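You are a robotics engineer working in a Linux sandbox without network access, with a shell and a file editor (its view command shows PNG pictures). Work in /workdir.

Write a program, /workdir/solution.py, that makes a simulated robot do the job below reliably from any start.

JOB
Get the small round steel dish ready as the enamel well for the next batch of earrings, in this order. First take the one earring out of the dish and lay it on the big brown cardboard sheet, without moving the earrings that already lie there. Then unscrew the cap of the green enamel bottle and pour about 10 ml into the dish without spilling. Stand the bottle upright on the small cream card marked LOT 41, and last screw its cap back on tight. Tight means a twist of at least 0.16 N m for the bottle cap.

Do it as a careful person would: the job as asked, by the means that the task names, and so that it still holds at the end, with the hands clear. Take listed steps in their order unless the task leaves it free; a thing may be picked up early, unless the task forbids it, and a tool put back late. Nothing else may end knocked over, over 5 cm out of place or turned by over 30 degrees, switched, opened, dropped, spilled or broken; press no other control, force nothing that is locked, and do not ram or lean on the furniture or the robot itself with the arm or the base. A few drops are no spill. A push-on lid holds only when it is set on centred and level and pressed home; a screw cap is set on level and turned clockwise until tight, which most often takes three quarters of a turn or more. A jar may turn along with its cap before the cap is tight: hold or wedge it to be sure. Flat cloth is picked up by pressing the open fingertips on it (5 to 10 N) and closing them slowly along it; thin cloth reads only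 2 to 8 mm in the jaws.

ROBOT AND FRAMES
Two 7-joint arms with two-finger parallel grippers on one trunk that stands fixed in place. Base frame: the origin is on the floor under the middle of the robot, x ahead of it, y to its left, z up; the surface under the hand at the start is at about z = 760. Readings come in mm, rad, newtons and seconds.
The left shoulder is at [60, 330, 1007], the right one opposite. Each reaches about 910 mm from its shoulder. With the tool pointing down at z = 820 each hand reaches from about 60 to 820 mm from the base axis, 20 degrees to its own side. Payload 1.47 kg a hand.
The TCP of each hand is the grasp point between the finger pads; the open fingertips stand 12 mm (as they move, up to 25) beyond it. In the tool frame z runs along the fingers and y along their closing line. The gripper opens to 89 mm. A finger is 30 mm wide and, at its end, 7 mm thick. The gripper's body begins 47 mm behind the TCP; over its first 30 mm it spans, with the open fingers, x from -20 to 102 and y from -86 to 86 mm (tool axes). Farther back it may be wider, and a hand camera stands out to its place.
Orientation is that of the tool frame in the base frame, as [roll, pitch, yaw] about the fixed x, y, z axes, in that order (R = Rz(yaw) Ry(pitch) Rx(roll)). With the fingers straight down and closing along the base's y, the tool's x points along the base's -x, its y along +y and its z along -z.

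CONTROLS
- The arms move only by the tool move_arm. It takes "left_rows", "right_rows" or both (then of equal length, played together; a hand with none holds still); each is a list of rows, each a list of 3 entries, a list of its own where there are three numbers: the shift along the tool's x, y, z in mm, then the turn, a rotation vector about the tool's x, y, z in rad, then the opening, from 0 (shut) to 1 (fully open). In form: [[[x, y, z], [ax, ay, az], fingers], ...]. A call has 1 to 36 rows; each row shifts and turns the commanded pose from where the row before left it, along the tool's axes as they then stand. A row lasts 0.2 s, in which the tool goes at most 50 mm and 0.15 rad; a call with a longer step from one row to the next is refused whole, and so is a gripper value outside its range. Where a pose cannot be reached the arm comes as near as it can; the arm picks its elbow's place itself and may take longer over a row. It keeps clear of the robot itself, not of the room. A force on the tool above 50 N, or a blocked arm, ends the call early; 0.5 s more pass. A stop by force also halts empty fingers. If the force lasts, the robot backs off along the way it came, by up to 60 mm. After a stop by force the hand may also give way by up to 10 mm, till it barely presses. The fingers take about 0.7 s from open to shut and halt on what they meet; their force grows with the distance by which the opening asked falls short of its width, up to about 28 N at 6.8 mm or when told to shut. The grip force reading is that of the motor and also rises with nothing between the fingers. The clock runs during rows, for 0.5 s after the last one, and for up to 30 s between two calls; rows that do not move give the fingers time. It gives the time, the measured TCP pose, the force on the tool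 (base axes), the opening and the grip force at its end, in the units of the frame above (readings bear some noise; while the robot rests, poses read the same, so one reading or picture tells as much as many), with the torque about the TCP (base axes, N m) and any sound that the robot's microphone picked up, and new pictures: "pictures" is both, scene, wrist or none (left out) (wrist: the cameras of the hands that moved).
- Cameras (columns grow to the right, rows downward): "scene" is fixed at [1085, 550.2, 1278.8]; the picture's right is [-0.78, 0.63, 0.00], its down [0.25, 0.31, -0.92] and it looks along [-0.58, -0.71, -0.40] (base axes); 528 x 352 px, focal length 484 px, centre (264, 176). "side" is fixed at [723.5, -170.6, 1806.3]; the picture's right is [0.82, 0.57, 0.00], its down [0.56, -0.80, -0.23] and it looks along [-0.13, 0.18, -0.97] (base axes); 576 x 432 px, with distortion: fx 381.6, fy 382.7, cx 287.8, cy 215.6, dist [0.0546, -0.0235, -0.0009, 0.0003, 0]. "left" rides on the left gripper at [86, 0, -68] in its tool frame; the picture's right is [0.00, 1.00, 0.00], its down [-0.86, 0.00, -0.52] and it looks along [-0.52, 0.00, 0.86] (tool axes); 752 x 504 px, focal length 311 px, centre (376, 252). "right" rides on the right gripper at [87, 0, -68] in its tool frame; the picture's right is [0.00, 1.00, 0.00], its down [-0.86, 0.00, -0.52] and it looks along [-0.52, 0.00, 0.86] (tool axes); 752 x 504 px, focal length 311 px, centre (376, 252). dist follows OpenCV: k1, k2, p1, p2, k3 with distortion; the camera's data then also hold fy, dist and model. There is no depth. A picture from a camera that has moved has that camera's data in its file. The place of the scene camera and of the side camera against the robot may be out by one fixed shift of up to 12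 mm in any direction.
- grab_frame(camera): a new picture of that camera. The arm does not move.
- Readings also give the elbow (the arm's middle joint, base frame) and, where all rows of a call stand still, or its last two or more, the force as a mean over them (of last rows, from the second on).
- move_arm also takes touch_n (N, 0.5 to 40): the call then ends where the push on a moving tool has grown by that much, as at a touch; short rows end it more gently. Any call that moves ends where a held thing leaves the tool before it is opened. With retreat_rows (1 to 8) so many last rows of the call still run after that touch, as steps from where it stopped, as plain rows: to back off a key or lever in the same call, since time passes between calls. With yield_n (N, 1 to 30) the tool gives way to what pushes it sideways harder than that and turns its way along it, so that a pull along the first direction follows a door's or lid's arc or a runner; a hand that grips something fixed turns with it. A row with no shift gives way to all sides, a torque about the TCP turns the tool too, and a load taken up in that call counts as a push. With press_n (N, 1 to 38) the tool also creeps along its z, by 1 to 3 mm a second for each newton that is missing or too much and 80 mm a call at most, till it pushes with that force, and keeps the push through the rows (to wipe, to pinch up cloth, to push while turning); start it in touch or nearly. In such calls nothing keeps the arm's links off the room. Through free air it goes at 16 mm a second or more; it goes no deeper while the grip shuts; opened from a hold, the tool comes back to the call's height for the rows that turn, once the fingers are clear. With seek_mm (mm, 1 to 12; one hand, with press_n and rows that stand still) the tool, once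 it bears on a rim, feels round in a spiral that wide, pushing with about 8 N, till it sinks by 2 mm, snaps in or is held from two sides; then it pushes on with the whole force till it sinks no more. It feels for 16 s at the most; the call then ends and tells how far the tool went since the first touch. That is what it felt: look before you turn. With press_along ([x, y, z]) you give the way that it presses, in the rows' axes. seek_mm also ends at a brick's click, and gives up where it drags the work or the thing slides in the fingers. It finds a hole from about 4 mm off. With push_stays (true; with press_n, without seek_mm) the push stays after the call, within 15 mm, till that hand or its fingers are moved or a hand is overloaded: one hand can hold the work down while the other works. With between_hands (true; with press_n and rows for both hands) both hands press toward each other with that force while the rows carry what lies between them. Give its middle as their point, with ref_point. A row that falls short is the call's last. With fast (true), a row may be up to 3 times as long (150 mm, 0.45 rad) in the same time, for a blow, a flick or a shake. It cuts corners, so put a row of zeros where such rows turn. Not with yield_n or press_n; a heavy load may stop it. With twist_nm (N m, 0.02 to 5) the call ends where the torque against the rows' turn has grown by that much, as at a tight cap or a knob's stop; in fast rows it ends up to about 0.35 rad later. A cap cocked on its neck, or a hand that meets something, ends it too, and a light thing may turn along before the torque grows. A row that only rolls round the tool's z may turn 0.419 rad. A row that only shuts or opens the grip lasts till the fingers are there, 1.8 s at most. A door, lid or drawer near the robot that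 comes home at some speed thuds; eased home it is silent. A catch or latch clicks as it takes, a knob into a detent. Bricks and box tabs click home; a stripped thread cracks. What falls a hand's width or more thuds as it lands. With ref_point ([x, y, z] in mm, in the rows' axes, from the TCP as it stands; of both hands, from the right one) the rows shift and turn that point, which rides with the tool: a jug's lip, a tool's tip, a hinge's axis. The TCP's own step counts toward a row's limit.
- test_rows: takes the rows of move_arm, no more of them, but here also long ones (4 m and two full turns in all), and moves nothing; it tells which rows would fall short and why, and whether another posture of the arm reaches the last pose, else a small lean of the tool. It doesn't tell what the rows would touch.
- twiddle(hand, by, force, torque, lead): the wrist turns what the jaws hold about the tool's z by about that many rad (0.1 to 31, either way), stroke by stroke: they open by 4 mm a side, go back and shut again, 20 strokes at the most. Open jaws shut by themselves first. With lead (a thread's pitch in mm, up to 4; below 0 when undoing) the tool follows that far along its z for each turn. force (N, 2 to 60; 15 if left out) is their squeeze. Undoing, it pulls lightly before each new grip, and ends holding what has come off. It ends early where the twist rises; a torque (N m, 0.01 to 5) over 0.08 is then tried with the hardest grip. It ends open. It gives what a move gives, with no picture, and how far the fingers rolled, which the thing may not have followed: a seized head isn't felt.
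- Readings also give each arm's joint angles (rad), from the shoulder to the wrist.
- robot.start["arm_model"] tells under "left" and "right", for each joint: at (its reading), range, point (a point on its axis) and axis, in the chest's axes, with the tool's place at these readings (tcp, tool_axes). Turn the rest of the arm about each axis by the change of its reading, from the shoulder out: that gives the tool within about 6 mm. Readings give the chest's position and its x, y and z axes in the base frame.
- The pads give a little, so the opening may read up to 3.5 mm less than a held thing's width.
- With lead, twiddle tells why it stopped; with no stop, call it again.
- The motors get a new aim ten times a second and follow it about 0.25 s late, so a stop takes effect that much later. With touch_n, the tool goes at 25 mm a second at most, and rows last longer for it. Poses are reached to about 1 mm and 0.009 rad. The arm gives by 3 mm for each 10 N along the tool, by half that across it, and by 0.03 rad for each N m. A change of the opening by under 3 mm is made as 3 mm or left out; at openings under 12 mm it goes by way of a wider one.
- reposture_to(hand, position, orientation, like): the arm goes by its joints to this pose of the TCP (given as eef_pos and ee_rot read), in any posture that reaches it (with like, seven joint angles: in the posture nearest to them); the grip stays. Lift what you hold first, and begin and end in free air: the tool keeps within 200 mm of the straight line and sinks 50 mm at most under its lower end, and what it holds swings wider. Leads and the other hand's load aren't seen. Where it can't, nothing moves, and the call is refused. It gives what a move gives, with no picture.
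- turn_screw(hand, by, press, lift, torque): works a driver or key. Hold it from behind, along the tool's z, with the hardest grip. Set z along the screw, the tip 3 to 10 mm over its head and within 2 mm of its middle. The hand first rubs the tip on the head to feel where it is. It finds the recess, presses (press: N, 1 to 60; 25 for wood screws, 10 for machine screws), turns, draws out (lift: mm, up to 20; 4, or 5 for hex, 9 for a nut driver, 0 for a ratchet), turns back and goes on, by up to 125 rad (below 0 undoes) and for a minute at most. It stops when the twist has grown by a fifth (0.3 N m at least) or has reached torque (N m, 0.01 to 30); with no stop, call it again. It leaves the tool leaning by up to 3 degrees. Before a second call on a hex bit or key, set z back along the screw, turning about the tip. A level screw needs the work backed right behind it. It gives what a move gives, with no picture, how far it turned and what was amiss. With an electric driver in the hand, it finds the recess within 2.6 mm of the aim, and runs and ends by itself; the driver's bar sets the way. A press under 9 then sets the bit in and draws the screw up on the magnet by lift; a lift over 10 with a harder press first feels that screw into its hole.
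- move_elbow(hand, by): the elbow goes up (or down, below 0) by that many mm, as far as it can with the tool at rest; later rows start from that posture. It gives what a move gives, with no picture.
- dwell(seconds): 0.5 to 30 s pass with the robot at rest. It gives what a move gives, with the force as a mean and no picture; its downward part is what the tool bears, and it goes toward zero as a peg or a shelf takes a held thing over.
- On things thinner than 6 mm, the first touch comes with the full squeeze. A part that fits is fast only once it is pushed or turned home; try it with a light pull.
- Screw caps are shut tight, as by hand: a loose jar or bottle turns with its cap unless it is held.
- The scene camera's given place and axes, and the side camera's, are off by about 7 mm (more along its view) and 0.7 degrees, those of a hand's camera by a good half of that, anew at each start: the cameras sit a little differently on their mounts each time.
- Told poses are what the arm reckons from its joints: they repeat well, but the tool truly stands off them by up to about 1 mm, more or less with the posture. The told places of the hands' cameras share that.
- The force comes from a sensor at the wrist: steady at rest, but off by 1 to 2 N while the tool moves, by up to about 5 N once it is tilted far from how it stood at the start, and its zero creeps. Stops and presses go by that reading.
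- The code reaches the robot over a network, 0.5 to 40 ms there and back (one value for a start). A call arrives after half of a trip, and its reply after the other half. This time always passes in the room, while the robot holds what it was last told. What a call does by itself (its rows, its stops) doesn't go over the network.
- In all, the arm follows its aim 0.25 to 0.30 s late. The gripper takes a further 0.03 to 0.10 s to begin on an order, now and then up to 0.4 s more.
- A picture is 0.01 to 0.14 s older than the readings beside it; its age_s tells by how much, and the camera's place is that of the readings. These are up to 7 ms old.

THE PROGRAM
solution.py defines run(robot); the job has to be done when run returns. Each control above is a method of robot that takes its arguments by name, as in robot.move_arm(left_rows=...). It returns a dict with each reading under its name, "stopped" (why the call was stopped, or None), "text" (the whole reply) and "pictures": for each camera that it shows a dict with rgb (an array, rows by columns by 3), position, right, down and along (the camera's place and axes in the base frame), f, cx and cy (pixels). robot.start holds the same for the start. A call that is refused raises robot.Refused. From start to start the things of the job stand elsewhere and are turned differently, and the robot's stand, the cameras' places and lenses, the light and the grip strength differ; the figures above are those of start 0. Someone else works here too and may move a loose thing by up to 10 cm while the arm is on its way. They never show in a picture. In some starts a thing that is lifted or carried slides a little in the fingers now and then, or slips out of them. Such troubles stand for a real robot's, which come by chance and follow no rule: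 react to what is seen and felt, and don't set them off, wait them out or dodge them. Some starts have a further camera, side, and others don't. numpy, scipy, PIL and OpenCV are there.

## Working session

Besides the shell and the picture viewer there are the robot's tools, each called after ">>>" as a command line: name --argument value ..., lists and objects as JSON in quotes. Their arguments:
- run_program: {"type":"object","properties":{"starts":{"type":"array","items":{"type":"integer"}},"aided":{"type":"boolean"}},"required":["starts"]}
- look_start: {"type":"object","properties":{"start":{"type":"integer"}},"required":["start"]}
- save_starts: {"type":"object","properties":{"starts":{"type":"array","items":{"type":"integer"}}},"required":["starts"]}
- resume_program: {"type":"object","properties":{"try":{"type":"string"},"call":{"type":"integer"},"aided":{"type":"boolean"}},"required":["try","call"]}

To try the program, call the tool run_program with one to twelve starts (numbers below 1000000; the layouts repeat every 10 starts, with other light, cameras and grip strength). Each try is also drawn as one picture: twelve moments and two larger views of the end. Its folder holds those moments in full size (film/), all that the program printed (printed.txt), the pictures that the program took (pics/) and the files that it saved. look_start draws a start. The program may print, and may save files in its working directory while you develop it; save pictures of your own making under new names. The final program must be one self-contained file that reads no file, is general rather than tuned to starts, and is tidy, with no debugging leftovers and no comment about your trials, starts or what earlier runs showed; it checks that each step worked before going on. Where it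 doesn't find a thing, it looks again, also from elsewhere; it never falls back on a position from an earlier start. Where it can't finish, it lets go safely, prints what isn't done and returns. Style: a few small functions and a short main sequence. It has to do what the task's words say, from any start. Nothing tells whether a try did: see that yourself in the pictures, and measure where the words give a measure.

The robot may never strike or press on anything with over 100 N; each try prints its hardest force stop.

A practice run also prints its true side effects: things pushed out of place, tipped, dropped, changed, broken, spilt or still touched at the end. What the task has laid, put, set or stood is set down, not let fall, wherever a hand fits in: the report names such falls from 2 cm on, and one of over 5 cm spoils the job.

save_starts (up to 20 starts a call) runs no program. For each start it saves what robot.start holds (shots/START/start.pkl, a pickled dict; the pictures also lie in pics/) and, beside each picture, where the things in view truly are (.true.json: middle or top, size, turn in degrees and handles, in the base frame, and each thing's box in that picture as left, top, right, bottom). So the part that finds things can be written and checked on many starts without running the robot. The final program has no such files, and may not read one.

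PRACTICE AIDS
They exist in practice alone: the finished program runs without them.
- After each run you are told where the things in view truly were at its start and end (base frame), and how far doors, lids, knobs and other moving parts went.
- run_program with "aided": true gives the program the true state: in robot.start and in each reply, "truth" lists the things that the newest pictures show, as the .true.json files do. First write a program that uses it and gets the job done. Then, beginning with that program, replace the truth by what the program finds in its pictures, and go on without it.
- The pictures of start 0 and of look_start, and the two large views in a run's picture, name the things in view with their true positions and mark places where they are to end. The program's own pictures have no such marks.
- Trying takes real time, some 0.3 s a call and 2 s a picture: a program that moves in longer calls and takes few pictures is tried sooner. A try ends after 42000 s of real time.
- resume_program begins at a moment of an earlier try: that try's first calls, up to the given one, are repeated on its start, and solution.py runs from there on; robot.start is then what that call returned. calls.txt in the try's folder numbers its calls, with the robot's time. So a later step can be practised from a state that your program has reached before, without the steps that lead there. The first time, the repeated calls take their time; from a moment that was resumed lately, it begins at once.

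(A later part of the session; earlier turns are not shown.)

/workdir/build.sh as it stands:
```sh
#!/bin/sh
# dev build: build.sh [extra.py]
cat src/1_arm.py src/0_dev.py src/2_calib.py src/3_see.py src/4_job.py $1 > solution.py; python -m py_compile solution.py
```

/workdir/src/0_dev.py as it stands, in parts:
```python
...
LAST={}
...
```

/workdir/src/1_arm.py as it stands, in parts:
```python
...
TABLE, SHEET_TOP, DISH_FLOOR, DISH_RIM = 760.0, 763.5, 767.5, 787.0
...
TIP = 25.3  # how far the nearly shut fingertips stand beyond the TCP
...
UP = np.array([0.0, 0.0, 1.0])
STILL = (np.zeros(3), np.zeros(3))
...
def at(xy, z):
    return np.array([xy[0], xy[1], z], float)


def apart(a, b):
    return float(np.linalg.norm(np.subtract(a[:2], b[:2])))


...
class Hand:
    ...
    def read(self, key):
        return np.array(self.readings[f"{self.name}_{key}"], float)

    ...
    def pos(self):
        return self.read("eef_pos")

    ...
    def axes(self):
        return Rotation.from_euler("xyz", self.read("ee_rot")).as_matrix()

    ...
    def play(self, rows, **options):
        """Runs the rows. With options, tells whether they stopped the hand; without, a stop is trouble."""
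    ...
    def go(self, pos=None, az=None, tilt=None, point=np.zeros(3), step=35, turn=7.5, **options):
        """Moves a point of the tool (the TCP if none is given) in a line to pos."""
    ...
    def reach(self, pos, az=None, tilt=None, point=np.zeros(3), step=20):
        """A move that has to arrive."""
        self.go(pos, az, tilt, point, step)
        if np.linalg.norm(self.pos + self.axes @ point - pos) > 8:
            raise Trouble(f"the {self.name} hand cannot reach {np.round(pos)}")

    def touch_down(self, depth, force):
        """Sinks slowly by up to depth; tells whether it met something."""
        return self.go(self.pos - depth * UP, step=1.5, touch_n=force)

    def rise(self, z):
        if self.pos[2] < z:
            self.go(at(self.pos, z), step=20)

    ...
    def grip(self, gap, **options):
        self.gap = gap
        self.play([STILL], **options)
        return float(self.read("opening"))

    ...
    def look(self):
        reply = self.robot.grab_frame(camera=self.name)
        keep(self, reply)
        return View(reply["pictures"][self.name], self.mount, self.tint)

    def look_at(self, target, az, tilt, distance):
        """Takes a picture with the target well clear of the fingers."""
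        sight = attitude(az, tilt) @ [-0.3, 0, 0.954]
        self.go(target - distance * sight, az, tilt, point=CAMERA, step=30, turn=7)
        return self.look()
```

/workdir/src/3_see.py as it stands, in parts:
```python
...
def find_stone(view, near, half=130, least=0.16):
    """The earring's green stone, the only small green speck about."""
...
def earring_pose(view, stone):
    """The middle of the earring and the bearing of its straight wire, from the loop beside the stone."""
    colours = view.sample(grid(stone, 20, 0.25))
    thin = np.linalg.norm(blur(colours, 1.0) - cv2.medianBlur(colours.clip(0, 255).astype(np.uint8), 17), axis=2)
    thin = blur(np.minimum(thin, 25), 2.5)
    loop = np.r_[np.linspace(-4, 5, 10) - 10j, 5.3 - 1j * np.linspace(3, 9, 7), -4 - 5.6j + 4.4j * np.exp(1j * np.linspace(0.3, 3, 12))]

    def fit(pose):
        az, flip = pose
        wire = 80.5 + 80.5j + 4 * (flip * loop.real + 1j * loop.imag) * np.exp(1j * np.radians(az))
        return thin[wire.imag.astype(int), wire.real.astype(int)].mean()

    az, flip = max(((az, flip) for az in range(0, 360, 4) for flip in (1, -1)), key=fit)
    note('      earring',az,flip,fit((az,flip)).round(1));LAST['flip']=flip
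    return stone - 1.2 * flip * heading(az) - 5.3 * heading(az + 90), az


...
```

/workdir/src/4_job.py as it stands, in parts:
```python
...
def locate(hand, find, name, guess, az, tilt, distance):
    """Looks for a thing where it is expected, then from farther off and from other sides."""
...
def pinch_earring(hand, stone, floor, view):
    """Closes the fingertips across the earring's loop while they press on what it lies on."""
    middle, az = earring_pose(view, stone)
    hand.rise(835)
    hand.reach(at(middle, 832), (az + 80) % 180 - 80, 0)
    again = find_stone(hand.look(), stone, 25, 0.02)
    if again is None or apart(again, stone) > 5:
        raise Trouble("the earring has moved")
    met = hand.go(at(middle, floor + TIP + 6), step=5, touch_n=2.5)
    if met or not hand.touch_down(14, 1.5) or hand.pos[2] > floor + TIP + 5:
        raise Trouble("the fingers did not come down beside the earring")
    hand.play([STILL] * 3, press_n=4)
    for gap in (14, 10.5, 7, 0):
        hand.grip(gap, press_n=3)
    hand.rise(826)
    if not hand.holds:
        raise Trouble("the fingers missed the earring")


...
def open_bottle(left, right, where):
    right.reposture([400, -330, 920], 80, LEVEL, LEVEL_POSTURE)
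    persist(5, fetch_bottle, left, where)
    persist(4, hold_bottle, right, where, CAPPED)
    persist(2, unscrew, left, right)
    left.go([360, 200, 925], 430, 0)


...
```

>>> run_program --starts '[20,21,22,24,26]' --aided true

```text
start 20: the program ran to its end; ended at 75 s after 65 calls; force stops 0; side effects: none; picture: runs/017_start20/film.png
truly, at the start (base frame, mm): green earring middle [590.0, -60.0, 769.0], turned 90.0 degrees; cardboard sheet middle [758.0, -183.0, 762.0], turned 90.0 degrees; green enamel bottle middle [639.0, 145.0, 806.0], turned -72.0 degrees; steel dish middle [590.0, -60.0, 774.0], turned 90.0 degrees; lot card middle [480.0, 20.0, 760.0], turned 90.0 degrees; bottle cap middle [515.0, 330.0, 852.0], turned 90.0 degrees; bottle cap middle [570.0, 275.0, 852.0], turned 90.0 degrees; bottle cap middle [639.0, 145.0, 848.0], turned -72.0 degrees; black enamel bottle middle [515.0, 330.0, 808.0], turned 90.0 degrees; yellow enamel bottle middle [570.0, 275.0, 808.0], turned 90.0 degrees; bottle cap middle [575.0, 385.0, 852.0], turned 90.0 degrees; bottle cap middle [510.0, 450.0, 864.0], turned -90.0 degrees; spray button middle [685.0, 87.0, 861.0], slid to -0.0 (shut 0.0, open 5.0); white enamel bottle middle [575.0, 385.0, 808.0], turned 90.0 degrees
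truly, at the end (base frame, mm): green earring middle [585.0, -20.0, 769.0], turned 78.0 degrees; cardboard sheet middle [758.0, -183.0, 762.0], turned 90.0 degrees; green enamel bottle middle [639.0, 145.0, 806.0], turned -72.0 degrees; steel dish middle [588.0, -42.0, 774.0], turned 93.0 degrees; lot card middle [480.0, 20.0, 760.0], turned 90.0 degrees; red earring middle [713.0, -24.0, 772.0], turned -55.0 degrees; red earring middle [712.0, -33.0, 768.0], turned -22.0 degrees; red earring middle [712.0, -23.0, 762.0], turned 94.0 degrees; red earring middle [717.0, -12.0, 765.0], turned 136.0 degrees; red earring middle [726.0, -17.0, 770.0], turned -125.0 degrees; red earring middle [726.0, -38.0, 771.0], turned 82.0 degrees; thinner spray bottle middle [685.0, 87.0, 805.0], turned 30.0 degrees; spray button middle [685.0, 87.0, 861.0], slid to -0.0 (shut 0.0, open 5.0); bottle cap middle [515.0, 330.0, 852.0], turned 90.0 degrees; red earring middle [723.0, -12.0, 770.0], turned 30.0 degrees; red earring middle [726.0, -34.0, 769.0], turned 25.0 degrees
truly, parts that move: spray button slides from 0 (shut) to 5 (open) mm: -0 at the start, -0 to -0 on the way, -0 at the end
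Done.

start 21: the program ran to its end; ended at 137 s after 127 calls; force stops 1, the hardest at 50 N; side effects: none; picture: runs/017_start21/film.png
truly, at the start (base frame, mm): green earring middle [640.0, -60.0, 769.0], turned 90.0 degrees; cardboard sheet middle [808.0, -183.0, 762.0], turned 90.0 degrees; green enamel bottle middle [718.0, 210.0, 806.0], turned 7.0 degrees; steel dish middle [640.0, -60.0, 774.0], turned 90.0 degrees; lot card middle [532.0, 69.0, 760.0], turned -114.0 degrees; bottle cap middle [565.0, 330.0, 852.0], turned 90.0 degrees; bottle cap middle [620.0, 275.0, 852.0], turned 90.0 degrees; black enamel bottle middle [565.0, 330.0, 808.0], turned 90.0 degrees; bottle cap middle [560.0, 450.0, 864.0], turned -90.0 degrees; yellow enamel bottle middle [620.0, 275.0, 808.0], turned 90.0 degrees; bottle cap middle [625.0, 385.0, 852.0], turned 90.0 degrees; hardener bottle middle [560.0, 450.0, 814.0], turned -90.0 degrees; white enamel bottle middle [625.0, 385.0, 808.0], turned 90.0 degrees; bottle cap middle [718.0, 210.0, 848.0], turned 7.0 degrees; spray button middle [735.0, 87.0, 861.0], slid to -0.0 (shut 0.0, open 5.0); wooden stirrer middle [565.0, 547.0, 828.0], turned 90.0 degrees
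truly, at the end (base frame, mm): green earring middle [627.0, -69.0, 769.0], turned -33.0 degrees; cardboard sheet middle [808.0, -183.0, 762.0], turned 90.0 degrees; green enamel bottle middle [718.0, 210.0, 806.0], turned 7.0 degrees; steel dish middle [624.0, -47.0, 774.0], turned 86.0 degrees; lot card middle [532.0, 69.0, 760.0], turned -114.0 degrees; red earring middle [762.0, -33.0, 768.0], turned -22.0 degrees; red earring middle [763.0, -24.0, 772.0], turned -55.0 degrees; red earring middle [762.0, -23.0, 762.0], turned 94.0 degrees; red earring middle [776.0, -38.0, 771.0], turned 82.0 degrees; red earring middle [767.0, -12.0, 765.0], turned 136.0 degrees; red earring middle [776.0, -17.0, 770.0], turned -125.0 degrees; red earring middle [776.0, -34.0, 769.0], turned 25.0 degrees; red earring middle [773.0, -12.0, 770.0], turned 30.0 degrees; red earring middle [782.0, -24.0, 765.0], turned -86.0 degrees; red earring middle [778.0, -14.0, 768.0], turned -30.0 degrees; red earring middle [788.0, -28.0, 767.0], turned -10.0 degrees
truly, parts that move: spray button slides from 0 (shut) to 5 (open) mm: -0 at the start, -0 to -0 on the way, -0 at the end
Done.

start 22: the program ran to its end; ended at 265 s after 243 calls; force stops 1, the hardest at 50 N; side effects: earring dish was pushed out of place; picture: runs/017_start22/film.png
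truly, at the start (base frame, mm): green earring middle [590.0, -60.0, 769.0], turned 90.0 degrees; cardboard sheet middle [758.0, -183.0, 762.0], turned 90.0 degrees; green enamel bottle middle [802.0, 65.0, 806.0], turned -55.0 degrees; steel dish middle [590.0, -60.0, 774.0], turned 90.0 degrees; lot card middle [483.0, -7.0, 760.0], turned 8.0 degrees; bottle cap middle [570.0, 275.0, 852.0], turned 90.0 degrees; bottle cap middle [515.0, 330.0, 852.0], turned 90.0 degrees; spray button middle [685.0, 87.0, 861.0], slid to -0.0 (shut 0.0, open 5.0); yellow enamel bottle middle [570.0, 275.0, 808.0], turned 90.0 degrees; black enamel bottle middle [515.0, 330.0, 808.0], turned 90.0 degrees; bottle cap middle [575.0, 385.0, 852.0], turned 90.0 degrees; thinner spray bottle middle [685.0, 87.0, 805.0], turned 30.0 degrees; bottle cap middle [510.0, 450.0, 864.0], turned -90.0 degrees; bottle cap middle [742.0, 125.0, 837.0], turned 90.0 degrees; white enamel bottle middle [575.0, 385.0, 808.0], turned 90.0 degrees
truly, at the end (base frame, mm): green earring middle [635.0, 24.0, 769.0], turned -162.0 degrees; cardboard sheet middle [758.0, -183.0, 762.0], turned 90.0 degrees; green enamel bottle middle [802.0, 65.0, 806.0], turned -55.0 degrees; steel dish middle [626.0, 6.0, 774.0], turned 79.0 degrees; lot card middle [483.0, -7.0, 760.0], turned 8.0 degrees; thinner spray bottle middle [685.0, 87.0, 805.0], turned 30.0 degrees; red earring middle [713.0, -24.0, 772.0], turned -55.0 degrees; spray button middle [685.0, 87.0, 861.0], slid to -0.0 (shut 0.0, open 5.0); red earring middle [712.0, -23.0, 762.0], turned 94.0 degrees; red earring middle [717.0, -12.0, 765.0], turned 136.0 degrees; red earring middle [715.0, -25.0, 769.0], turned -87.0 degrees; red earring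 middle [712.0, -33.0, 768.0], turned -22.0 degrees; red earring middle [713.0, -34.0, 762.0], turned -101.0 degrees; red earring middle [716.0, -26.0, 764.0], turned -7.0 degrees; red earring middle [726.0, -17.0, 770.0], turned -125.0 degrees; red earring middle [723.0, -12.0, 770.0], turned 30.0 degrees
truly, parts that move: spray button slides from 0 (shut) to 5 (open) mm: -0 at the start, -0 to -0 on the way, -0 at the end
Done.

start 24: the program ran to its end; ended at 192 s after 163 calls; force stops 0; side effects: earring dish was pushed out of place; picture: runs/017_start24/film.png
truly, at the start (base frame, mm): green earring middle [590.0, -110.0, 769.0], turned 90.0 degrees; cardboard sheet middle [758.0, -233.0, 762.0], turned 90.0 degrees; green enamel bottle middle [828.0, 103.0, 806.0], turned -35.0 degrees; steel dish middle [590.0, -110.0, 774.0], turned 90.0 degrees; lot card middle [471.0, 1.0, 760.0], turned 84.0 degrees; bottle cap middle [515.0, 280.0, 852.0], turned 90.0 degrees; bottle cap middle [570.0, 225.0, 852.0], turned 90.0 degrees; black enamel bottle middle [515.0, 280.0, 808.0], turned 90.0 degrees; yellow enamel bottle middle [570.0, 225.0, 808.0], turned 90.0 degrees; bottle cap middle [575.0, 335.0, 852.0], turned 90.0 degrees; bottle cap middle [510.0, 400.0, 864.0], turned -90.0 degrees; spray button middle [685.0, 37.0, 861.0], slid to -0.0 (shut 0.0, open 5.0); white enamel bottle middle [575.0, 335.0, 808.0], turned 90.0 degrees; hardener bottle middle [510.0, 400.0, 814.0], turned -90.0 degrees; cigarette butt middle [575.0, -490.0, 767.0], turned -20.0 degrees; thinner spray bottle middle [685.0, 37.0, 805.0], turned 30.0 degrees
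truly, at the end (base frame, mm): green earring middle [598.0, -52.0, 769.0], turned -85.0 degrees; cardboard sheet middle [758.0, -233.0, 762.0], turned 90.0 degrees; green enamel bottle middle [828.0, 103.0, 806.0], turned -35.0 degrees; steel dish middle [587.0, -32.0, 774.0], turned 37.0 degrees; lot card middle [471.0, 1.0, 760.0], turned 84.0 degrees; red earring middle [713.0, -74.0, 772.0], turned -55.0 degrees; red earring middle [712.0, -83.0, 768.0], turned -22.0 degrees; red earring middle [712.0, -73.0, 762.0], turned 94.0 degrees; red earring middle [717.0, -62.0, 765.0], turned 136.0 degrees; thinner spray bottle middle [685.0, 37.0, 805.0], turned 30.0 degrees; red earring middle [726.0, -67.0, 770.0], turned -125.0 degrees; red earring middle [726.0, -88.0, 771.0], turned 82.0 degrees; spray button middle [685.0, 37.0, 861.0], slid to -0.0 (shut 0.0, open 5.0); red earring middle [723.0, -62.0, 770.0], turned 30.0 degrees; red earring middle [731.0, -67.0, 767.0], turned 179.0 degrees; red earring middle [726.0, -84.0, 769.0], turned 25.0 degrees
truly, parts that move: spray button slides from 0 (shut) to 5 (open) mm: -0 at the start, -0 to -0 on the way, -0 at the end
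Done.

start 26: the program ran to its end; ended at 60 s after 51 calls; force stops 0; side effects: none; picture: runs/017_start26/film.png
truly, at the start (base frame, mm): green earring middle [590.0, -60.0, 769.0], turned 90.0 degrees; cardboard sheet middle [758.0, -183.0, 762.0], turned 90.0 degrees; green enamel bottle middle [818.0, 239.0, 806.0], turned -128.0 degrees; steel dish middle [590.0, -60.0, 774.0], turned 90.0 degrees; lot card middle [488.0, -102.0, 760.0], turned 0.0 degrees; bottle cap middle [570.0, 275.0, 852.0], turned 90.0 degrees; bottle cap middle [515.0, 330.0, 852.0], turned 90.0 degrees; yellow enamel bottle middle [570.0, 275.0, 808.0], turned 90.0 degrees; black enamel bottle middle [515.0, 330.0, 808.0], turned 90.0 degrees; bottle cap middle [575.0, 385.0, 852.0], turned 90.0 degrees; spray button middle [685.0, 87.0, 861.0], slid to -0.0 (shut 0.0, open 5.0); bottle cap middle [510.0, 450.0, 864.0], turned -90.0 degrees; white enamel bottle middle [575.0, 385.0, 808.0], turned 90.0 degrees; thinner spray bottle middle [685.0, 87.0, 805.0], turned 30.0 degrees; hardener bottle middle [510.0, 450.0, 814.0], turned -90.0 degrees; bottle cap middle [742.0, 125.0, 837.0], turned 90.0 degrees
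truly, at the end (base frame, mm): green earring middle [588.0, -31.0, 769.0], turned 70.0 degrees; cardboard sheet middle [758.0, -183.0, 762.0], turned 90.0 degrees; green enamel bottle middle [818.0, 239.0, 806.0], turned -128.0 degrees; steel dish middle [590.0, -51.0, 774.0], turned 91.0 degrees; lot card middle [488.0, -102.0, 760.0], turned 0.0 degrees; red earring middle [713.0, -24.0, 772.0], turned -55.0 degrees; red earring middle [712.0, -33.0, 768.0], turned -22.0 degrees; red earring middle [712.0, -23.0, 762.0], turned 94.0 degrees; red earring middle [717.0, -12.0, 765.0], turned 136.0 degrees; red earring middle [726.0, -38.0, 771.0], turned 82.0 degrees; red earring middle [726.0, -17.0, 770.0], turned -125.0 degrees; bottle cap middle [515.0, 330.0, 852.0], turned 90.0 degrees; red earring middle [726.0, -34.0, 769.0], turned 25.0 degrees; red earring middle [723.0, -12.0, 770.0], turned 30.0 degrees; thinner spray bottle middle [685.0, 87.0, 805.0], turned 30.0 degrees; red earring middle [728.0, -14.0, 768.0], turned -30.0 degrees
truly, parts that move: spray button slides from 0 (shut) to 5 (open) mm: -0 at the start, -0 to -0 on the way, -0 at the end
Done.
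```

```bash
cd /workdir; for s in runs/017_*; do sed "s/^\(.\)/\1 ${s: -2}/" $s/res.txt; done | sort -s -k1,1 | awk '$1!="s"{print} $1=="s"{n++; if($0~/MISS/) m++} END{print "standing",n,"miss",m}'
```

```text
a 20 t0 14 off 1 verr 0.7 z0 797.6 jack 0.2 open 0.0 0.0 rel [-7.1, 0.2, 47.0] t 14 dish 9 MISS 
a 21 t0 14 off 10 verr 0.9 z0 792.9 jack 0.2 open 5.7 5.7 rel [13.7, 3.6, 19.3] t 80 dish 8 HELD 
a 22 t0 14 off 6 verr 0.4 z0 793.7 jack 3.1 open 0.0 0.0 rel [-11.4, 1.0, 45.0] t 14 dish 5 MISS 
a 22 t0 14 off 5 verr 0.2 z0 810.4 jack -0.4 open 0.0 0.0 rel [-18.5, 14.1, 47.2] t 14 dish 13 MISS 
a 22 t0 14 off 5 verr 0.1 z0 811.3 jack 0.1 open 0.0 0.0 rel [-17.5, 12.9, 46.5] t 14 dish 13 MISS 
a 24 t0 14 off 4 verr 0.1 z0 796.3 jack 0.6 open 0.0 0.0 rel [-7.7, 2.0, 46.0] t 14 dish 9 MISS 
a 24 t0 14 off 13 verr 0.6 z0 792.8 jack -0.2 open 0.0 0.0 rel [-22.6, 0.2, 47.8] t 14 dish 11 MISS 
a 26 t0 14 off 1 verr -0.3 z0 799.2 jack -1.3 open 0.0 0.0 rel [10.3, -1.4, 45.9] t 14 dish 6 MISS 
b 20 t0 14 off 0 verr 1.2 z0 800.0 jack -1.8 open 0.0 0.0 rel [10.8, -3.5, 45.8] t 14 dish 5 MISS 
b 21 t0 14 off 13 verr 2.3 z0 793.2 jack -0.9 open 0.0 0.0 rel [20.2, -3.4, 48.1] t 14 dish 11 MISS 
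b 22 t0 14 off 5 verr 0.3 z0 796.5 jack 0.2 open 0.0 0.0 rel [-14.1, 1.1, 46.2] t 14 dish 3 MISS 
b 22 t0 14 off 4 verr -0.2 z0 798.5 jack -1.6 open 0.0 0.0 rel [-9.5, -1.7, 46.1] t 14 dish 8 MISS 
b 22 t0 14 off 5 verr 0.1 z0 795.0 jack -0.1 open 6.8 6.8 rel [-7.7, -0.7, 26.6] t 12 dish 10 HELD 
b 24 t0 14 off 2 verr 0.0 z0 792.8 jack 4.4 open 0.0 0.0 rel [-9.2, -3.2, 45.0] t 14 dish 11 MISS 
b 24 t0 14 off 17 verr 0.2 z0 811.0 jack -0.9 open 0.0 0.0 rel [5.4, -24.3, 45.3] t 14 dish 43 MISS 
c 21 t0 14 off 0 verr -0.1 z0 797.0 jack 0.2 open 0.0 0.0 rel [-8.7, -0.4, 45.4] t 14 dish 5 MISS 
c 21 t0 14 off 18 verr 0.5 z0 799.2 jack -1.3 open 0.0 0.0 rel [9.5, 3.7, 46.9] t 14 dish 4 MISS 
c 22 t0 14 off 6 verr 0.2 z0 792.6 jack 4.0 open 0.0 0.0 rel [-13.3, 1.6, 28.8] t 14 dish 3 MISS 
c 22 t0 14 off 3 verr 0.4 z0 795.8 jack 1.1 open 0.0 0.0 rel [-8.6, -2.1, 45.0] t 14 dish 8 MISS 
c 22 t0 14 off 1 verr 0.2 z0 792.6 jack 1.6 open 6.8 6.8 rel [-9.3, 0.4, 19.7] t 70 dish 8 HELD 
c 24 t0 14 off 0 verr -0.1 z0 797.1 jack 0.1 open 0.0 0.0 rel [-9.5, 0.6, 46.1] t 14 dish 5 MISS 
c 24 t0 14 off 9 verr 0.4 z0 792.9 jack 3.6 open 0.0 0.0 rel [-11.2, 6.0, 44.4] t 14 dish 4 MISS 
d 21 t0 14 off 1 verr 1.3 z0 793.1 jack 0.3 open 11.9 0.0 rel [-9.5, 6.2, 47.3] t 14 dish 7 MISS t hand): the force on the tool passed its limit at 50
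d 21 t0 14 off 17 verr 0.8 z0 801.6 jack -1.1 open 0.0 0.0 rel [-1.6, -3.4, 45.1] t 15 dish 7 MISS 
d 22 t0 14 off 8 verr 0.7 z0 792.8 jack 1.7 open 6.8 6.8 rel [-15.3, -1.5, 26.0] t 13 dish 1 HELD 
d 22 t0 14 off 4 verr 0.2 z0 794.9 jack -0.4 open 7.2 7.2 rel [-10.9, -1.4, 26.6] t 15 dish 3 HELD 
d 24 t0 14 off 1 verr 0.3 z0 793.1 jack 4.1 open 0.0 0.0 rel [-6.8, 1.7, 44.2] t 14 dish 6 MISS 
d 24 t0 14 off 9 verr 0.3 z0 792.9 jack 4.3 open 0.0 0.0 rel [-15.3, -2.3, 46.4] t 14 dish 7 MISS t hand): the held thing left the tool; the commanded 
e 20 t0 14 off 0 verr 0.8 z0 795.7 jack 1.1 open 0.0 0.0 rel [-9.1, 0.1, 45.0] t 14 dish 4 MISS 
e 21 t0 14 off 9 verr 1.3 z0 792.9 jack 3.6 open 0.0 0.0 rel [13.5, -1.2, 42.3] t 14 dish 1 MISS 
e 22 t0 14 off 0 verr -0.2 z0 794.9 jack 2.0 open 0.0 0.0 rel [-12.1, -3.1, 46.1] t 14 dish 4 MISS t hand): the force on the tool passed its limit at 50
e 22 t0 14 off 4 verr 0.4 z0 792.8 jack 3.4 open 6.8 6.8 rel [-9.7, 1.3, 21.0] t 62 dish 4 HELD 
e 22 t0 14 off 1 verr 0.2 z0 792.7 jack 3.9 open 0.0 0.0 rel [-8.1, 2.8, 44.2] t 14 dish 8 MISS 
e 24 t0 14 off 3 verr 1.2 z0 792.7 jack 4.1 open 0.0 0.0 rel [-7.2, 1.9, 43.1] t 14 dish 7 MISS 
e 24 t0 14 off 13 verr 0.9 z0 792.9 jack 3.9 open 0.0 0.0 rel [-12.6, 2.9, 47.5] t 14 dish 1 MISS t hand): the held thing left the tool; the commanded 
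e 26 t0 14 off 0 verr -0.1 z0 795.5 jack 1.6 open 0.0 0.0 rel [-8.9, 1.0, 44.1] t 14 dish 3 MISS 
z 20 at wall
z 21 at wall
z 22 at wall
z 24 at wall
z 26 at wall
standing  miss 
```

```bash
cd /workdir
cat > e14.py <<'E'
def tr(name):
    c=[x for x in LAST['truth'] or [] if x['name']==name];return c[0] if c else None
def out(*a):
    with open('res.txt','a') as f: print(*a,file=f)
VARS=[('P',90,4),('Q',14,4),('R',0,4),('T',90,1.5),('U',90,0),('S',14,8)]
def trials(left,right,where):
    h=right;h.gap=24
    where["dish"] = locate(right, find_dish, "dish", where["dish"], 45, 15, 220);home=where['dish']
    where["earring"] = at(where["dish"], DISH_FLOOR + 2.5)
    k=int(abs(h.mount[0])*1000)
    for n in range(36):
        h.gap=24
        view=h.look_at(where['earring'],20,15,145);e0=tr('green earring');d=np.array(tr('steel dish')['centre'])
        if e0 is None or apart(e0['centre'],d)>41 or e0['centre'][2]>790: out('z lost',e0);return
        off=apart(e0['centre'],d);where['earring']=at(d,770)
        stone=find_stone(view,at(d,770),60,0.02)
        middle,az=earring_pose(view,stone);flip=LAST['flip']
        flat=min(e0['tilt'],180-e0['tilt'])<20
        if off>7 or not flat:
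            c=np.array(e0['centre']);b=np.degrees(np.arctan2(*(c-d)[1::-1]))
            h.gap=0;h.reach(at(c,820),(b+90+60)%180-60,0);h.go(at(c,floor+TIP+24),step=5,touch_n=2.5);h.touch_down(30,1.5);z=h.pos[2]
            h.go(at(d,h.pos[2]),step=3,press_n=2);h.go(at(h.pos,820),twist_nm=5);h.gap=24
            h.look_at(where['earring'],20,15,145);e=tr('green earring');d1=np.array(tr('steel dish')['centre'])
            out('d',f"t0 {e0['tilt']} off {off:.0f} z {z:.1f} -> off {e and round(apart(e['centre'],d1))} t {e and e['tilt']} dish {apart(d,d1):.0f}")
            continue
        name,alpha,press=VARS[k%len(VARS)];k+=1
        haz=(az+flip*(alpha-90)+60)%180-60
        floor=DISH_FLOOR
        h.rise(835);h.reach(at(middle,820),haz,0)
        h.go(at(middle, floor + TIP + 8), step=5, touch_n=2.5);h.touch_down(16,1.5)
        h.play([STILL]*3,press_n=press or 1.5);z0=h.pos[2]
        if not press: h.go(h.pos+1.5*UP)
        h.gap=0;stop=h.play([STILL],**(dict(press_n=press) if press else dict(twist_nm=5)));why=(h.readings['stopped'] or '')[-200:][30:75];z1=h.pos[2];o1=h.read('opening')
        h.go(at(h.pos,815),step=10,twist_nm=5)
        h.look();e=tr('green earring');d1=np.array(tr('steel dish')['centre'])
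        rel=None if e is None else ((np.array(e['centre'])-h.pos)@h.axes).round().tolist()
        out(name,f"t0 {e0['tilt']} off {off:.0f} z0 {z0:.1f} jack {z1-z0:.1f} open {h.read('opening')} rel {rel} t {e and e['tilt']} dish {apart(d,d1):.0f}",'HELD' if e is None or e['centre'][2]>780 else 'MISS',why)
        d=d1
        if e is None or e['centre'][2]>780:
            h.go(at(d,815),(haz+70+60)%180-60,twist_nm=5)
            h.go(at(d,floor+TIP+12),step=5,touch_n=2.5);h.touch_down(20,1);h.go(h.pos+2*UP);h.grip(16,twist_nm=5)
            if e is None or min(e['tilt'],180-e['tilt'])>60:
                h.go(h.pos+6*UP);h.go(h.pos+11*h.axes[:,1],step=4,twist_nm=5)
        else: h.grip(22)
        h.go(at(h.pos,830),twist_nm=5)
        where['earring']=at(d,770)
floor=DISH_FLOOR
STEPS=(STEPS[0],('t',trials))
E
sed -i 's/^        floor=DISH_FLOOR$//' e14.py; ./build.sh e14.py
```

```text
(no output)
```

>>> run_program --starts '[20,21,22,24,26,23]' --aided true

```text
start 20: the program ran to its end; ended at 479 s after 349 calls; force stops 0; side effects: none; picture: runs/018_start20/film.png
truly, at the start (base frame, mm): green earring middle [590.0, -60.0, 769.0], turned 90.0 degrees; cardboard sheet middle [758.0, -183.0, 762.0], turned 90.0 degrees; green enamel bottle middle [639.0, 145.0, 806.0], turned -72.0 degrees; steel dish middle [590.0, -60.0, 774.0], turned 90.0 degrees; lot card middle [480.0, 20.0, 760.0], turned 90.0 degrees; bottle cap middle [515.0, 330.0, 852.0], turned 90.0 degrees; bottle cap middle [570.0, 275.0, 852.0], turned 90.0 degrees; bottle cap middle [639.0, 145.0, 848.0], turned -72.0 degrees; black enamel bottle middle [515.0, 330.0, 808.0], turned 90.0 degrees; yellow enamel bottle middle [570.0, 275.0, 808.0],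 turned 90.0 degrees; bottle cap middle [575.0, 385.0, 852.0], turned 90.0 degrees; bottle cap middle [510.0, 450.0, 864.0], turned -90.0 degrees; spray button middle [685.0, 87.0, 861.0], slid to -0.0 (shut 0.0, open 5.0); white enamel bottle middle [575.0, 385.0, 808.0], turned 90.0 degrees
truly, at the end (base frame, mm): green earring middle [593.0, -74.0, 769.0], turned -180.0 degrees; cardboard sheet middle [758.0, -183.0, 762.0], turned 90.0 degrees; green enamel bottle middle [639.0, 145.0, 806.0], turned -72.0 degrees; steel dish middle [607.0, -78.0, 774.0], turned 88.0 degrees; lot card middle [480.0, 20.0, 760.0], turned 90.0 degrees; red earring middle [712.0, -33.0, 768.0], turned -22.0 degrees; red earring middle [713.0, -24.0, 772.0], turned -55.0 degrees; red earring middle [712.0, -23.0, 762.0], turned 94.0 degrees; red earring middle [726.0, -38.0, 771.0], turned 82.0 degrees; red earring middle [717.0, -12.0, 765.0], turned 136.0 degrees; red earring middle [726.0, -17.0, 770.0], turned -125.0 degrees; red earring middle [726.0, -34.0, 769.0], turned 25.0 degrees; bottle cap middle [515.0, 330.0, 852.0], turned 90.0 degrees; red earring middle [723.0, -12.0, 770.0], turned 30.0 degrees; red earring middle [732.0, -24.0, 765.0], turned -86.0 degrees; red earring middle [728.0, -14.0, 768.0], turned -30.0 degrees
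truly, parts that move: spray button slides from 0 (shut) to 5 (open) mm: -0 at the start, -0 to -0 on the way, -0 at the end
Done.

start 21: the program ran to its end; ended at 479 s after 362 calls; force stops 0; side effects: none; picture: runs/018_start21/film.png
truly, at the start (base frame, mm): green earring middle [640.0, -60.0, 769.0], turned 90.0 degrees; cardboard sheet middle [808.0, -183.0, 762.0], turned 90.0 degrees; green enamel bottle middle [718.0, 210.0, 806.0], turned 7.0 degrees; steel dish middle [640.0, -60.0, 774.0], turned 90.0 degrees; lot card middle [532.0, 69.0, 760.0], turned -114.0 degrees; bottle cap middle [565.0, 330.0, 852.0], turned 90.0 degrees; bottle cap middle [620.0, 275.0, 852.0], turned 90.0 degrees; black enamel bottle middle [565.0, 330.0, 808.0], turned 90.0 degrees; bottle cap middle [560.0, 450.0, 864.0], turned -90.0 degrees; yellow enamel bottle middle [620.0, 275.0, 808.0], turned 90.0 degrees; bottle cap middle [625.0, 385.0, 852.0], turned 90.0 degrees; hardener bottle middle [560.0, 450.0, 814.0], turned -90.0 degrees; white enamel bottle middle [625.0, 385.0, 808.0], turned 90.0 degrees; bottle cap middle [718.0, 210.0, 848.0], turned 7.0 degrees; spray button middle [735.0, 87.0, 861.0], slid to -0.0 (shut 0.0, open 5.0); wooden stirrer middle [565.0, 547.0, 828.0], turned 90.0 degrees
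truly, at the end (base frame, mm): green earring middle [637.0, -84.0, 769.0], turned -121.0 degrees; cardboard sheet middle [808.0, -183.0, 762.0], turned 90.0 degrees; green enamel bottle middle [718.0, 210.0, 806.0], turned 7.0 degrees; steel dish middle [641.0, -74.0, 774.0], turned 90.0 degrees; lot card middle [532.0, 69.0, 760.0], turned -114.0 degrees; red earring middle [763.0, -24.0, 772.0], turned -55.0 degrees; red earring middle [762.0, -33.0, 768.0], turned -22.0 degrees; red earring middle [762.0, -23.0, 762.0], turned 94.0 degrees; red earring middle [776.0, -38.0, 771.0], turned 82.0 degrees; red earring middle [767.0, -12.0, 765.0], turned 136.0 degrees; red earring middle [776.0, -17.0, 770.0], turned -125.0 degrees; red earring middle [776.0, -34.0, 769.0], turned 25.0 degrees; red earring middle [773.0, -12.0, 770.0], turned 30.0 degrees; red earring middle [782.0, -24.0, 765.0], turned -86.0 degrees; red earring middle [788.0, -28.0, 767.0], turned -10.0 degrees; red earring middle [788.0, -11.0, 767.0], turned 171.0 degrees
truly, parts that move: spray button slides from 0 (shut) to 5 (open) mm: -0 at the start, -0 to -0 on the way, -0 at the end
Done.

start 22: the program ran to its end; ended at 479 s after 347 calls; force stops 0; side effects: none; picture: runs/018_start22/film.png
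truly, at the start (base frame, mm): green earring middle [590.0, -60.0, 769.0], turned 90.0 degrees; cardboard sheet middle [758.0, -183.0, 762.0], turned 90.0 degrees; green enamel bottle middle [802.0, 65.0, 806.0], turned -55.0 degrees; steel dish middle [590.0, -60.0, 774.0], turned 90.0 degrees; lot card middle [483.0, -7.0, 760.0], turned 8.0 degrees; bottle cap middle [570.0, 275.0, 852.0], turned 90.0 degrees; bottle cap middle [515.0, 330.0, 852.0], turned 90.0 degrees; spray button middle [685.0, 87.0, 861.0], slid to -0.0 (shut 0.0, open 5.0); yellow enamel bottle middle [570.0, 275.0, 808.0], turned 90.0 degrees; black enamel bottle middle [515.0, 330.0, 808.0], turned 90.0 degrees; bottle cap middle [575.0, 385.0, 852.0], turned 90.0 degrees; thinner spray bottle middle [685.0, 87.0, 805.0], turned 30.0 degrees; bottle cap middle [510.0, 450.0, 864.0], turned -90.0 degrees; bottle cap middle [742.0, 125.0, 837.0], turned 90.0 degrees; white enamel bottle middle [575.0, 385.0, 808.0], turned 90.0 degrees
truly, at the end (base frame, mm): green earring middle [600.0, -57.0, 769.0], turned -18.0 degrees; cardboard sheet middle [758.0, -183.0, 762.0], turned 90.0 degrees; green enamel bottle middle [802.0, 65.0, 806.0], turned -55.0 degrees; steel dish middle [588.0, -58.0, 774.0], turned 90.0 degrees; lot card middle [483.0, -7.0, 760.0], turned 8.0 degrees; red earring middle [713.0, -24.0, 772.0], turned -55.0 degrees; red earring middle [712.0, -33.0, 768.0], turned -22.0 degrees; red earring middle [712.0, -23.0, 762.0], turned 94.0 degrees; bottle cap middle [515.0, 330.0, 852.0], turned 90.0 degrees; red earring middle [717.0, -12.0, 765.0], turned 136.0 degrees; red earring middle [726.0, -38.0, 771.0], turned 82.0 degrees; red earring middle [726.0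, -17.0, 770.0], turned -125.0 degrees; red earring middle [726.0, -34.0, 769.0], turned 25.0 degrees; red earring middle [723.0, -12.0, 770.0], turned 30.0 degrees; red earring middle [732.0, -24.0, 765.0], turned -86.0 degrees; red earring middle [728.0, -14.0, 768.0], turned -30.0 degrees
truly, parts that move: spray button slides from 0 (shut) to 5 (open) mm: -0 at the start, -0 to -0 on the way, -0 at the end
Done.

start 24: the program ran to its end; ended at 473 s after 368 calls; force stops 0; side effects: none; picture: runs/018_start24/film.png
truly, at the start (base frame, mm): green earring middle [590.0, -110.0, 769.0], turned 90.0 degrees; cardboard sheet middle [758.0, -233.0, 762.0], turned 90.0 degrees; green enamel bottle middle [828.0, 103.0, 806.0], turned -35.0 degrees; steel dish middle [590.0, -110.0, 774.0], turned 90.0 degrees; lot card middle [471.0, 1.0, 760.0], turned 84.0 degrees; bottle cap middle [515.0, 280.0, 852.0], turned 90.0 degrees; bottle cap middle [570.0, 225.0, 852.0], turned 90.0 degrees; black enamel bottle middle [515.0, 280.0, 808.0], turned 90.0 degrees; yellow enamel bottle middle [570.0, 225.0, 808.0], turned 90.0 degrees; bottle cap middle [575.0, 335.0, 852.0], turned 90.0 degrees; bottle cap middle [510.0, 400.0, 864.0], turned -90.0 degrees; spray button middle [685.0, 37.0, 861.0], slid to -0.0 (shut 0.0, open 5.0); white enamel bottle middle [575.0, 335.0, 808.0], turned 90.0 degrees; hardener bottle middle [510.0, 400.0, 814.0], turned -90.0 degrees; cigarette butt middle [575.0, -490.0, 767.0], turned -20.0 degrees; thinner spray bottle middle [685.0, 37.0, 805.0], turned 30.0 degrees
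truly, at the end (base frame, mm): green earring middle [617.0, -121.0, 769.0], turned -20.0 degrees; cardboard sheet middle [758.0, -233.0, 762.0], turned 90.0 degrees; green enamel bottle middle [828.0, 103.0, 806.0], turned -35.0 degrees; steel dish middle [604.0, -120.0, 774.0], turned 90.0 degrees; lot card middle [471.0, 1.0, 760.0], turned 84.0 degrees; red earring middle [713.0, -74.0, 772.0], turned -55.0 degrees; red earring middle [712.0, -83.0, 768.0], turned -22.0 degrees; red earring middle [712.0, -73.0, 762.0], turned 94.0 degrees; red earring middle [726.0, -88.0, 771.0], turned 82.0 degrees; red earring middle [717.0, -62.0, 765.0], turned 136.0 degrees; bottle cap middle [515.0, 280.0, 852.0], turned 90.0 degrees; red earring middle [726.0, -67.0, 770.0], turned -125.0 degrees; red earring middle [726.0, -84.0, 769.0], turned 25.0 degrees; red earring middle [731.0, -67.0, 767.0], turned 179.0 degrees; red earring middle [723.0, -62.0, 770.0], turned 30.0 degrees; red earring middle [732.0, -74.0, 765.0], turned -86.0 degrees
truly, parts that move: spray button slides from 0 (shut) to 5 (open) mm: -0 at the start, -0 to -0 on the way, -0 at the end
Done.

start 26: the program ran to its end; ended at 485 s after 378 calls; force stops 0; side effects: none; picture: runs/018_start26/film.png
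truly, at the start (base frame, mm): green earring middle [590.0, -60.0, 769.0], turned 90.0 degrees; cardboard sheet middle [758.0, -183.0, 762.0], turned 90.0 degrees; green enamel bottle middle [818.0, 239.0, 806.0], turned -128.0 degrees; steel dish middle [590.0, -60.0, 774.0], turned 90.0 degrees; lot card middle [488.0, -102.0, 760.0], turned 0.0 degrees; bottle cap middle [570.0, 275.0, 852.0], turned 90.0 degrees; bottle cap middle [515.0, 330.0, 852.0], turned 90.0 degrees; yellow enamel bottle middle [570.0, 275.0, 808.0], turned 90.0 degrees; black enamel bottle middle [515.0, 330.0, 808.0], turned 90.0 degrees; bottle cap middle [575.0, 385.0, 852.0], turned 90.0 degrees; spray button middle [685.0, 87.0, 861.0], slid to -0.0 (shut 0.0, open 5.0); bottle cap middle [510.0, 450.0, 864.0], turned -90.0 degrees; white enamel bottle middle [575.0, 385.0, 808.0], turned 90.0 degrees; thinner spray bottle middle [685.0, 87.0, 805.0], turned 30.0 degrees; hardener bottle middle [510.0, 450.0, 814.0], turned -90.0 degrees; bottle cap middle [742.0, 125.0, 837.0], turned 90.0 degrees
truly, at the end (base frame, mm): green earring middle [610.0, -53.0, 769.0], turned -7.0 degrees; cardboard sheet middle [758.0, -183.0, 762.0], turned 90.0 degrees; green enamel bottle middle [818.0, 239.0, 806.0], turned -128.0 degrees; steel dish middle [628.0, -55.0, 774.0], turned 90.0 degrees; lot card middle [488.0, -102.0, 760.0], turned 0.0 degrees; red earring middle [713.0, -24.0, 772.0], turned -55.0 degrees; red earring middle [712.0, -33.0, 768.0], turned -22.0 degrees; red earring middle [712.0, -23.0, 762.0], turned 94.0 degrees; red earring middle [726.0, -38.0, 771.0], turned 82.0 degrees; red earring middle [717.0, -12.0, 765.0], turned 136.0 degrees; red earring middle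 [726.0, -17.0, 770.0], turned -125.0 degrees; red earring middle [726.0, -34.0, 769.0], turned 25.0 degrees; red earring middle [723.0, -12.0, 770.0], turned 30.0 degrees; red earring middle [732.0, -24.0, 765.0], turned -86.0 degrees; red earring middle [740.0, -32.0, 766.0], turned -63.0 degrees; red earring middle [738.0, -28.0, 767.0], turned -10.0 degrees
truly, parts that move: spray button slides from 0 (shut) to 5 (open) mm: -0 at the start, -0 to -0 on the way, -0 at the end
Done.

start 23: the program ran to its end; ended at 523 s after 356 calls; force stops 0; side effects: earring dish was pushed out of place; picture: runs/018_start23/film.png
truly, at the start (base frame, mm): green earring middle [640.0, -110.0, 769.0], turned 90.0 degrees; cardboard sheet middle [808.0, -233.0, 762.0], turned 90.0 degrees; green enamel bottle middle [875.0, 190.0, 806.0], turned -125.0 degrees; steel dish middle [640.0, -110.0, 774.0], turned 90.0 degrees; lot card middle [530.0, -30.0, 760.0], turned 90.0 degrees; bottle cap middle [565.0, 280.0, 852.0], turned 90.0 degrees; bottle cap middle [620.0, 225.0, 852.0], turned 90.0 degrees; black enamel bottle middle [565.0, 280.0, 808.0], turned 90.0 degrees; bottle cap middle [560.0, 400.0, 864.0], turned -90.0 degrees; bottle cap middle [625.0, 335.0, 852.0], turned 90.0 degrees; yellow enamel bottle middle [620.0, 225.0, 808.0], turned 90.0 degrees; white enamel bottle middle [625.0, 335.0, 808.0], turned 90.0 degrees; hardener bottle middle [560.0, 400.0, 814.0], turned -90.0 degrees; spray button middle [735.0, 37.0, 861.0], slid to -0.0 (shut 0.0, open 5.0); wooden stirrer middle [565.0, 497.0, 828.0], turned 90.0 degrees; mixing cup middle [735.0, 270.0, 786.0], turned 90.0 degrees
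truly, at the end (base frame, mm): green earring middle [675.0, -78.0, 769.0], turned 2.0 degrees; cardboard sheet middle [809.0, -234.0, 762.0], turned 90.0 degrees; green enamel bottle middle [875.0, 190.0, 806.0], turned -125.0 degrees; steel dish middle [668.0, -75.0, 774.0], turned 54.0 degrees; lot card middle [530.0, -30.0, 760.0], turned 90.0 degrees; red earring middle [763.0, -74.0, 772.0], turned -55.0 degrees; red earring middle [762.0, -83.0, 768.0], turned -22.0 degrees; red earring middle [763.0, -84.0, 762.0], turned -101.0 degrees; red earring middle [762.0, -73.0, 762.0], turned 94.0 degrees; red earring middle [767.0, -62.0, 765.0], turned 136.0 degrees; red earring middle [776.0, -88.0, 771.0], turned 82.0 degrees; red earring middle [776.0, -67.0, 770.0], turned -125.0 degrees; red earring middle [776.0, -84.0, 769.0], turned 25.0 degrees; red earring middle [773.0, -62.0, 770.0], turned 30.0 degrees; red earring middle [782.0, -74.0, 765.0], turned -86.0 degrees; thinner spray bottle middle [735.0, 37.0, 805.0], turned 30.0 degrees
truly, parts that move: spray button slides from 0 (shut) to 5 (open) mm: -0 at the start, -0 to -0 on the way, -0 at the end
Done.
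```

```bash
cd /workdir; for s in runs/018_*; do sed "s/^\(.\)/\1 ${s: -2}/" $s/res.txt; done | sort -s -k1,1 > v/r18.txt; grep -v '^d' v/r18.txt | cut -c1-140; grep -c '^d' v/r18.txt; grep '^d' v/r18.txt | head -30
```

```text
P 24 t0 166 off 5 z0 792.0 jack 2.9 open 2.3 rel [3.0, 5.0, 25.0] t 179 dish 3 HELD 
P 26 t0 14 off 0 z0 791.9 jack 3.4 open 5.2 rel [-1.0, 4.0, 25.0] t 38 dish 5 HELD 
Q 20 t0 14 off 0 z0 791.9 jack 5.1 open 0.0 rel [1.0, 2.0, 44.0] t 14 dish 3 MISS 
Q 26 t0 14 off 4 z0 791.9 jack 0.1 open 15.2 rel [1.0, -1.0, 23.0] t 11 dish 5 HELD 
R 20 t0 14 off 4 z0 791.9 jack 7.9 open 0.7 rel [-4.0, 0.0, 28.0] t 90 dish 9 MISS 
R 26 t0 14 off 2 z0 791.9 jack 7.5 open 0.7 rel [1.0, 1.0, 29.0] t 93 dish 3 MISS 
S 21 t0 14 off 1 z0 792.2 jack -0.3 open 6.5 rel [-14.0, 1.0, 17.0] t 79 dish 4 HELD 
S 23 t0 14 off 4 z0 792.2 jack 0.7 open 6.4 rel [0.0, 0.0, 18.0] t 73 dish 6 HELD 
S 24 t0 14 off 5 z0 792.0 jack 1.8 open 0.0 rel [2.0, -5.0, 37.0] t 14 dish 1 MISS 
S 26 t0 14 off 4 z0 791.9 jack 2.6 open 6.7 rel [-2.0, -2.0, 22.0] t 59 dish 2 HELD 
T 24 t0 14 off 0 z0 792.3 jack 3.4 open 5.3 rel [-2.0, 4.0, 25.0] t 36 dish 5 HELD 
T 26 t0 166 off 6 z0 791.9 jack 4.0 open 5.5 rel [-1.0, 2.0, 24.0] t 128 dish 9 HELD 
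U 21 t0 14 off 0 z0 792.3 jack 0.0 open 5.9 rel [-1.0, 1.0, 19.0] t 78 dish 1 HELD 
U 22 t0 14 off 0 z0 792.0 jack 0.0 open 0.0 rel [16.0, 1.0, 42.0] t 53 dish 1 MISS 
U 23 t0 14 off 0 z0 792.6 jack 4.2 open 0.0 rel [2.0, -5.0, 42.0] t 14 dish 4 MISS 
U 24 t0 14 off 6 z0 792.3 jack 3.6 open 6.0 rel [-2.0, 3.0, 24.0] t 57 dish 1 HELD 
U 26 t0 166 off 4 z0 791.9 jack 4.5 open 0.0 rel [4.0, 11.0, 42.0] t 166 dish 0 MISS 
199
d 20 t0 14 off 12 z 797.6 -> off 7 t 14 dish 5
d 20 t0 14 off 7 z 797.4 -> off 7 t 14 dish 3
d 20 t0 14 off 7 z 797.4 -> off 8 t 14 dish 1
d 20 t0 14 off 8 z 797.4 -> off 8 t 14 dish 2
d 20 t0 14 off 8 z 797.4 -> off 8 t 14 dish 1
d 20 t0 14 off 8 z 797.7 -> off 9 t 14 dish 1
d 20 t0 14 off 9 z 797.3 -> off 9 t 14 dish 3
d 20 t0 14 off 9 z 797.4 -> off 9 t 14 dish 0
d 20 t0 14 off 9 z 797.3 -> off 9 t 14 dish 0
d 20 t0 14 off 9 z 797.4 -> off 11 t 14 dish 1
d 20 t0 14 off 11 z 797.4 -> off 13 t 14 dish 1
d 20 t0 14 off 13 z 797.4 -> off 20 t 14 dish 1
d 20 t0 14 off 20 z 797.5 -> off 14 t 90 dish 0
d 20 t0 90 off 14 z 807.0 -> off 24 t 130 dish 0
d 20 t0 130 off 24 z 799.9 -> off 19 t 166 dish 0
d 20 t0 166 off 19 z 797.5 -> off 18 t 166 dish 0
d 20 t0 166 off 18 z 797.3 -> off 18 t 166 dish 3
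d 20 t0 166 off 18 z 797.6 -> off 18 t 166 dish 4
d 20 t0 166 off 18 z 797.6 -> off 16 t 166 dish 3
d 20 t0 166 off 16 z 797.2 -> off 16 t 166 dish 2
d 20 t0 166 off 16 z 797.4 -> off 16 t 166 dish 2
d 20 t0 166 off 16 z 797.4 -> off 16 t 166 dish 1
d 20 t0 166 off 16 z 797.3 -> off 16 t 166 dish 3
d 20 t0 166 off 16 z 797.1 -> off 14 t 166 dish 1
d 20 t0 166 off 14 z 797.3 -> off 14 t 166 dish 1
d 20 t0 166 off 14 z 797.4 -> off 15 t 166 dish 1
d 20 t0 166 off 15 z 797.2 -> off 15 t 166 dish 0
d 20 t0 166 off 15 z 797.5 -> off 14 t 166 dish 1
d 20 t0 166 off 14 z 797.5 -> off 14 t 166 dish 0
d 20 t0 166 off 14 z 797.2 -> off 14 t 166 dish 0
```

```bash
cd /workdir
python - <<'E'
p='src/4_job.py';s=open(p).read()
s=s.replace("    for gap in (14, 10.5, 7, 0):\n        hand.grip(gap, press_n=3)\n","    hand.grip(0, press_n=4)\n")
s=s.replace("left.go([360, 200, 925], 430, 0)","left.go([400, 170, 925], 430, 0)")
open(p,'w').write(s)
p='src/3_see.py';s=open(p).read()
s=s.replace(";LAST['flip']=flip","")
open(p,'w').write(s)
E
./build.sh
```

```text
(no output)
```

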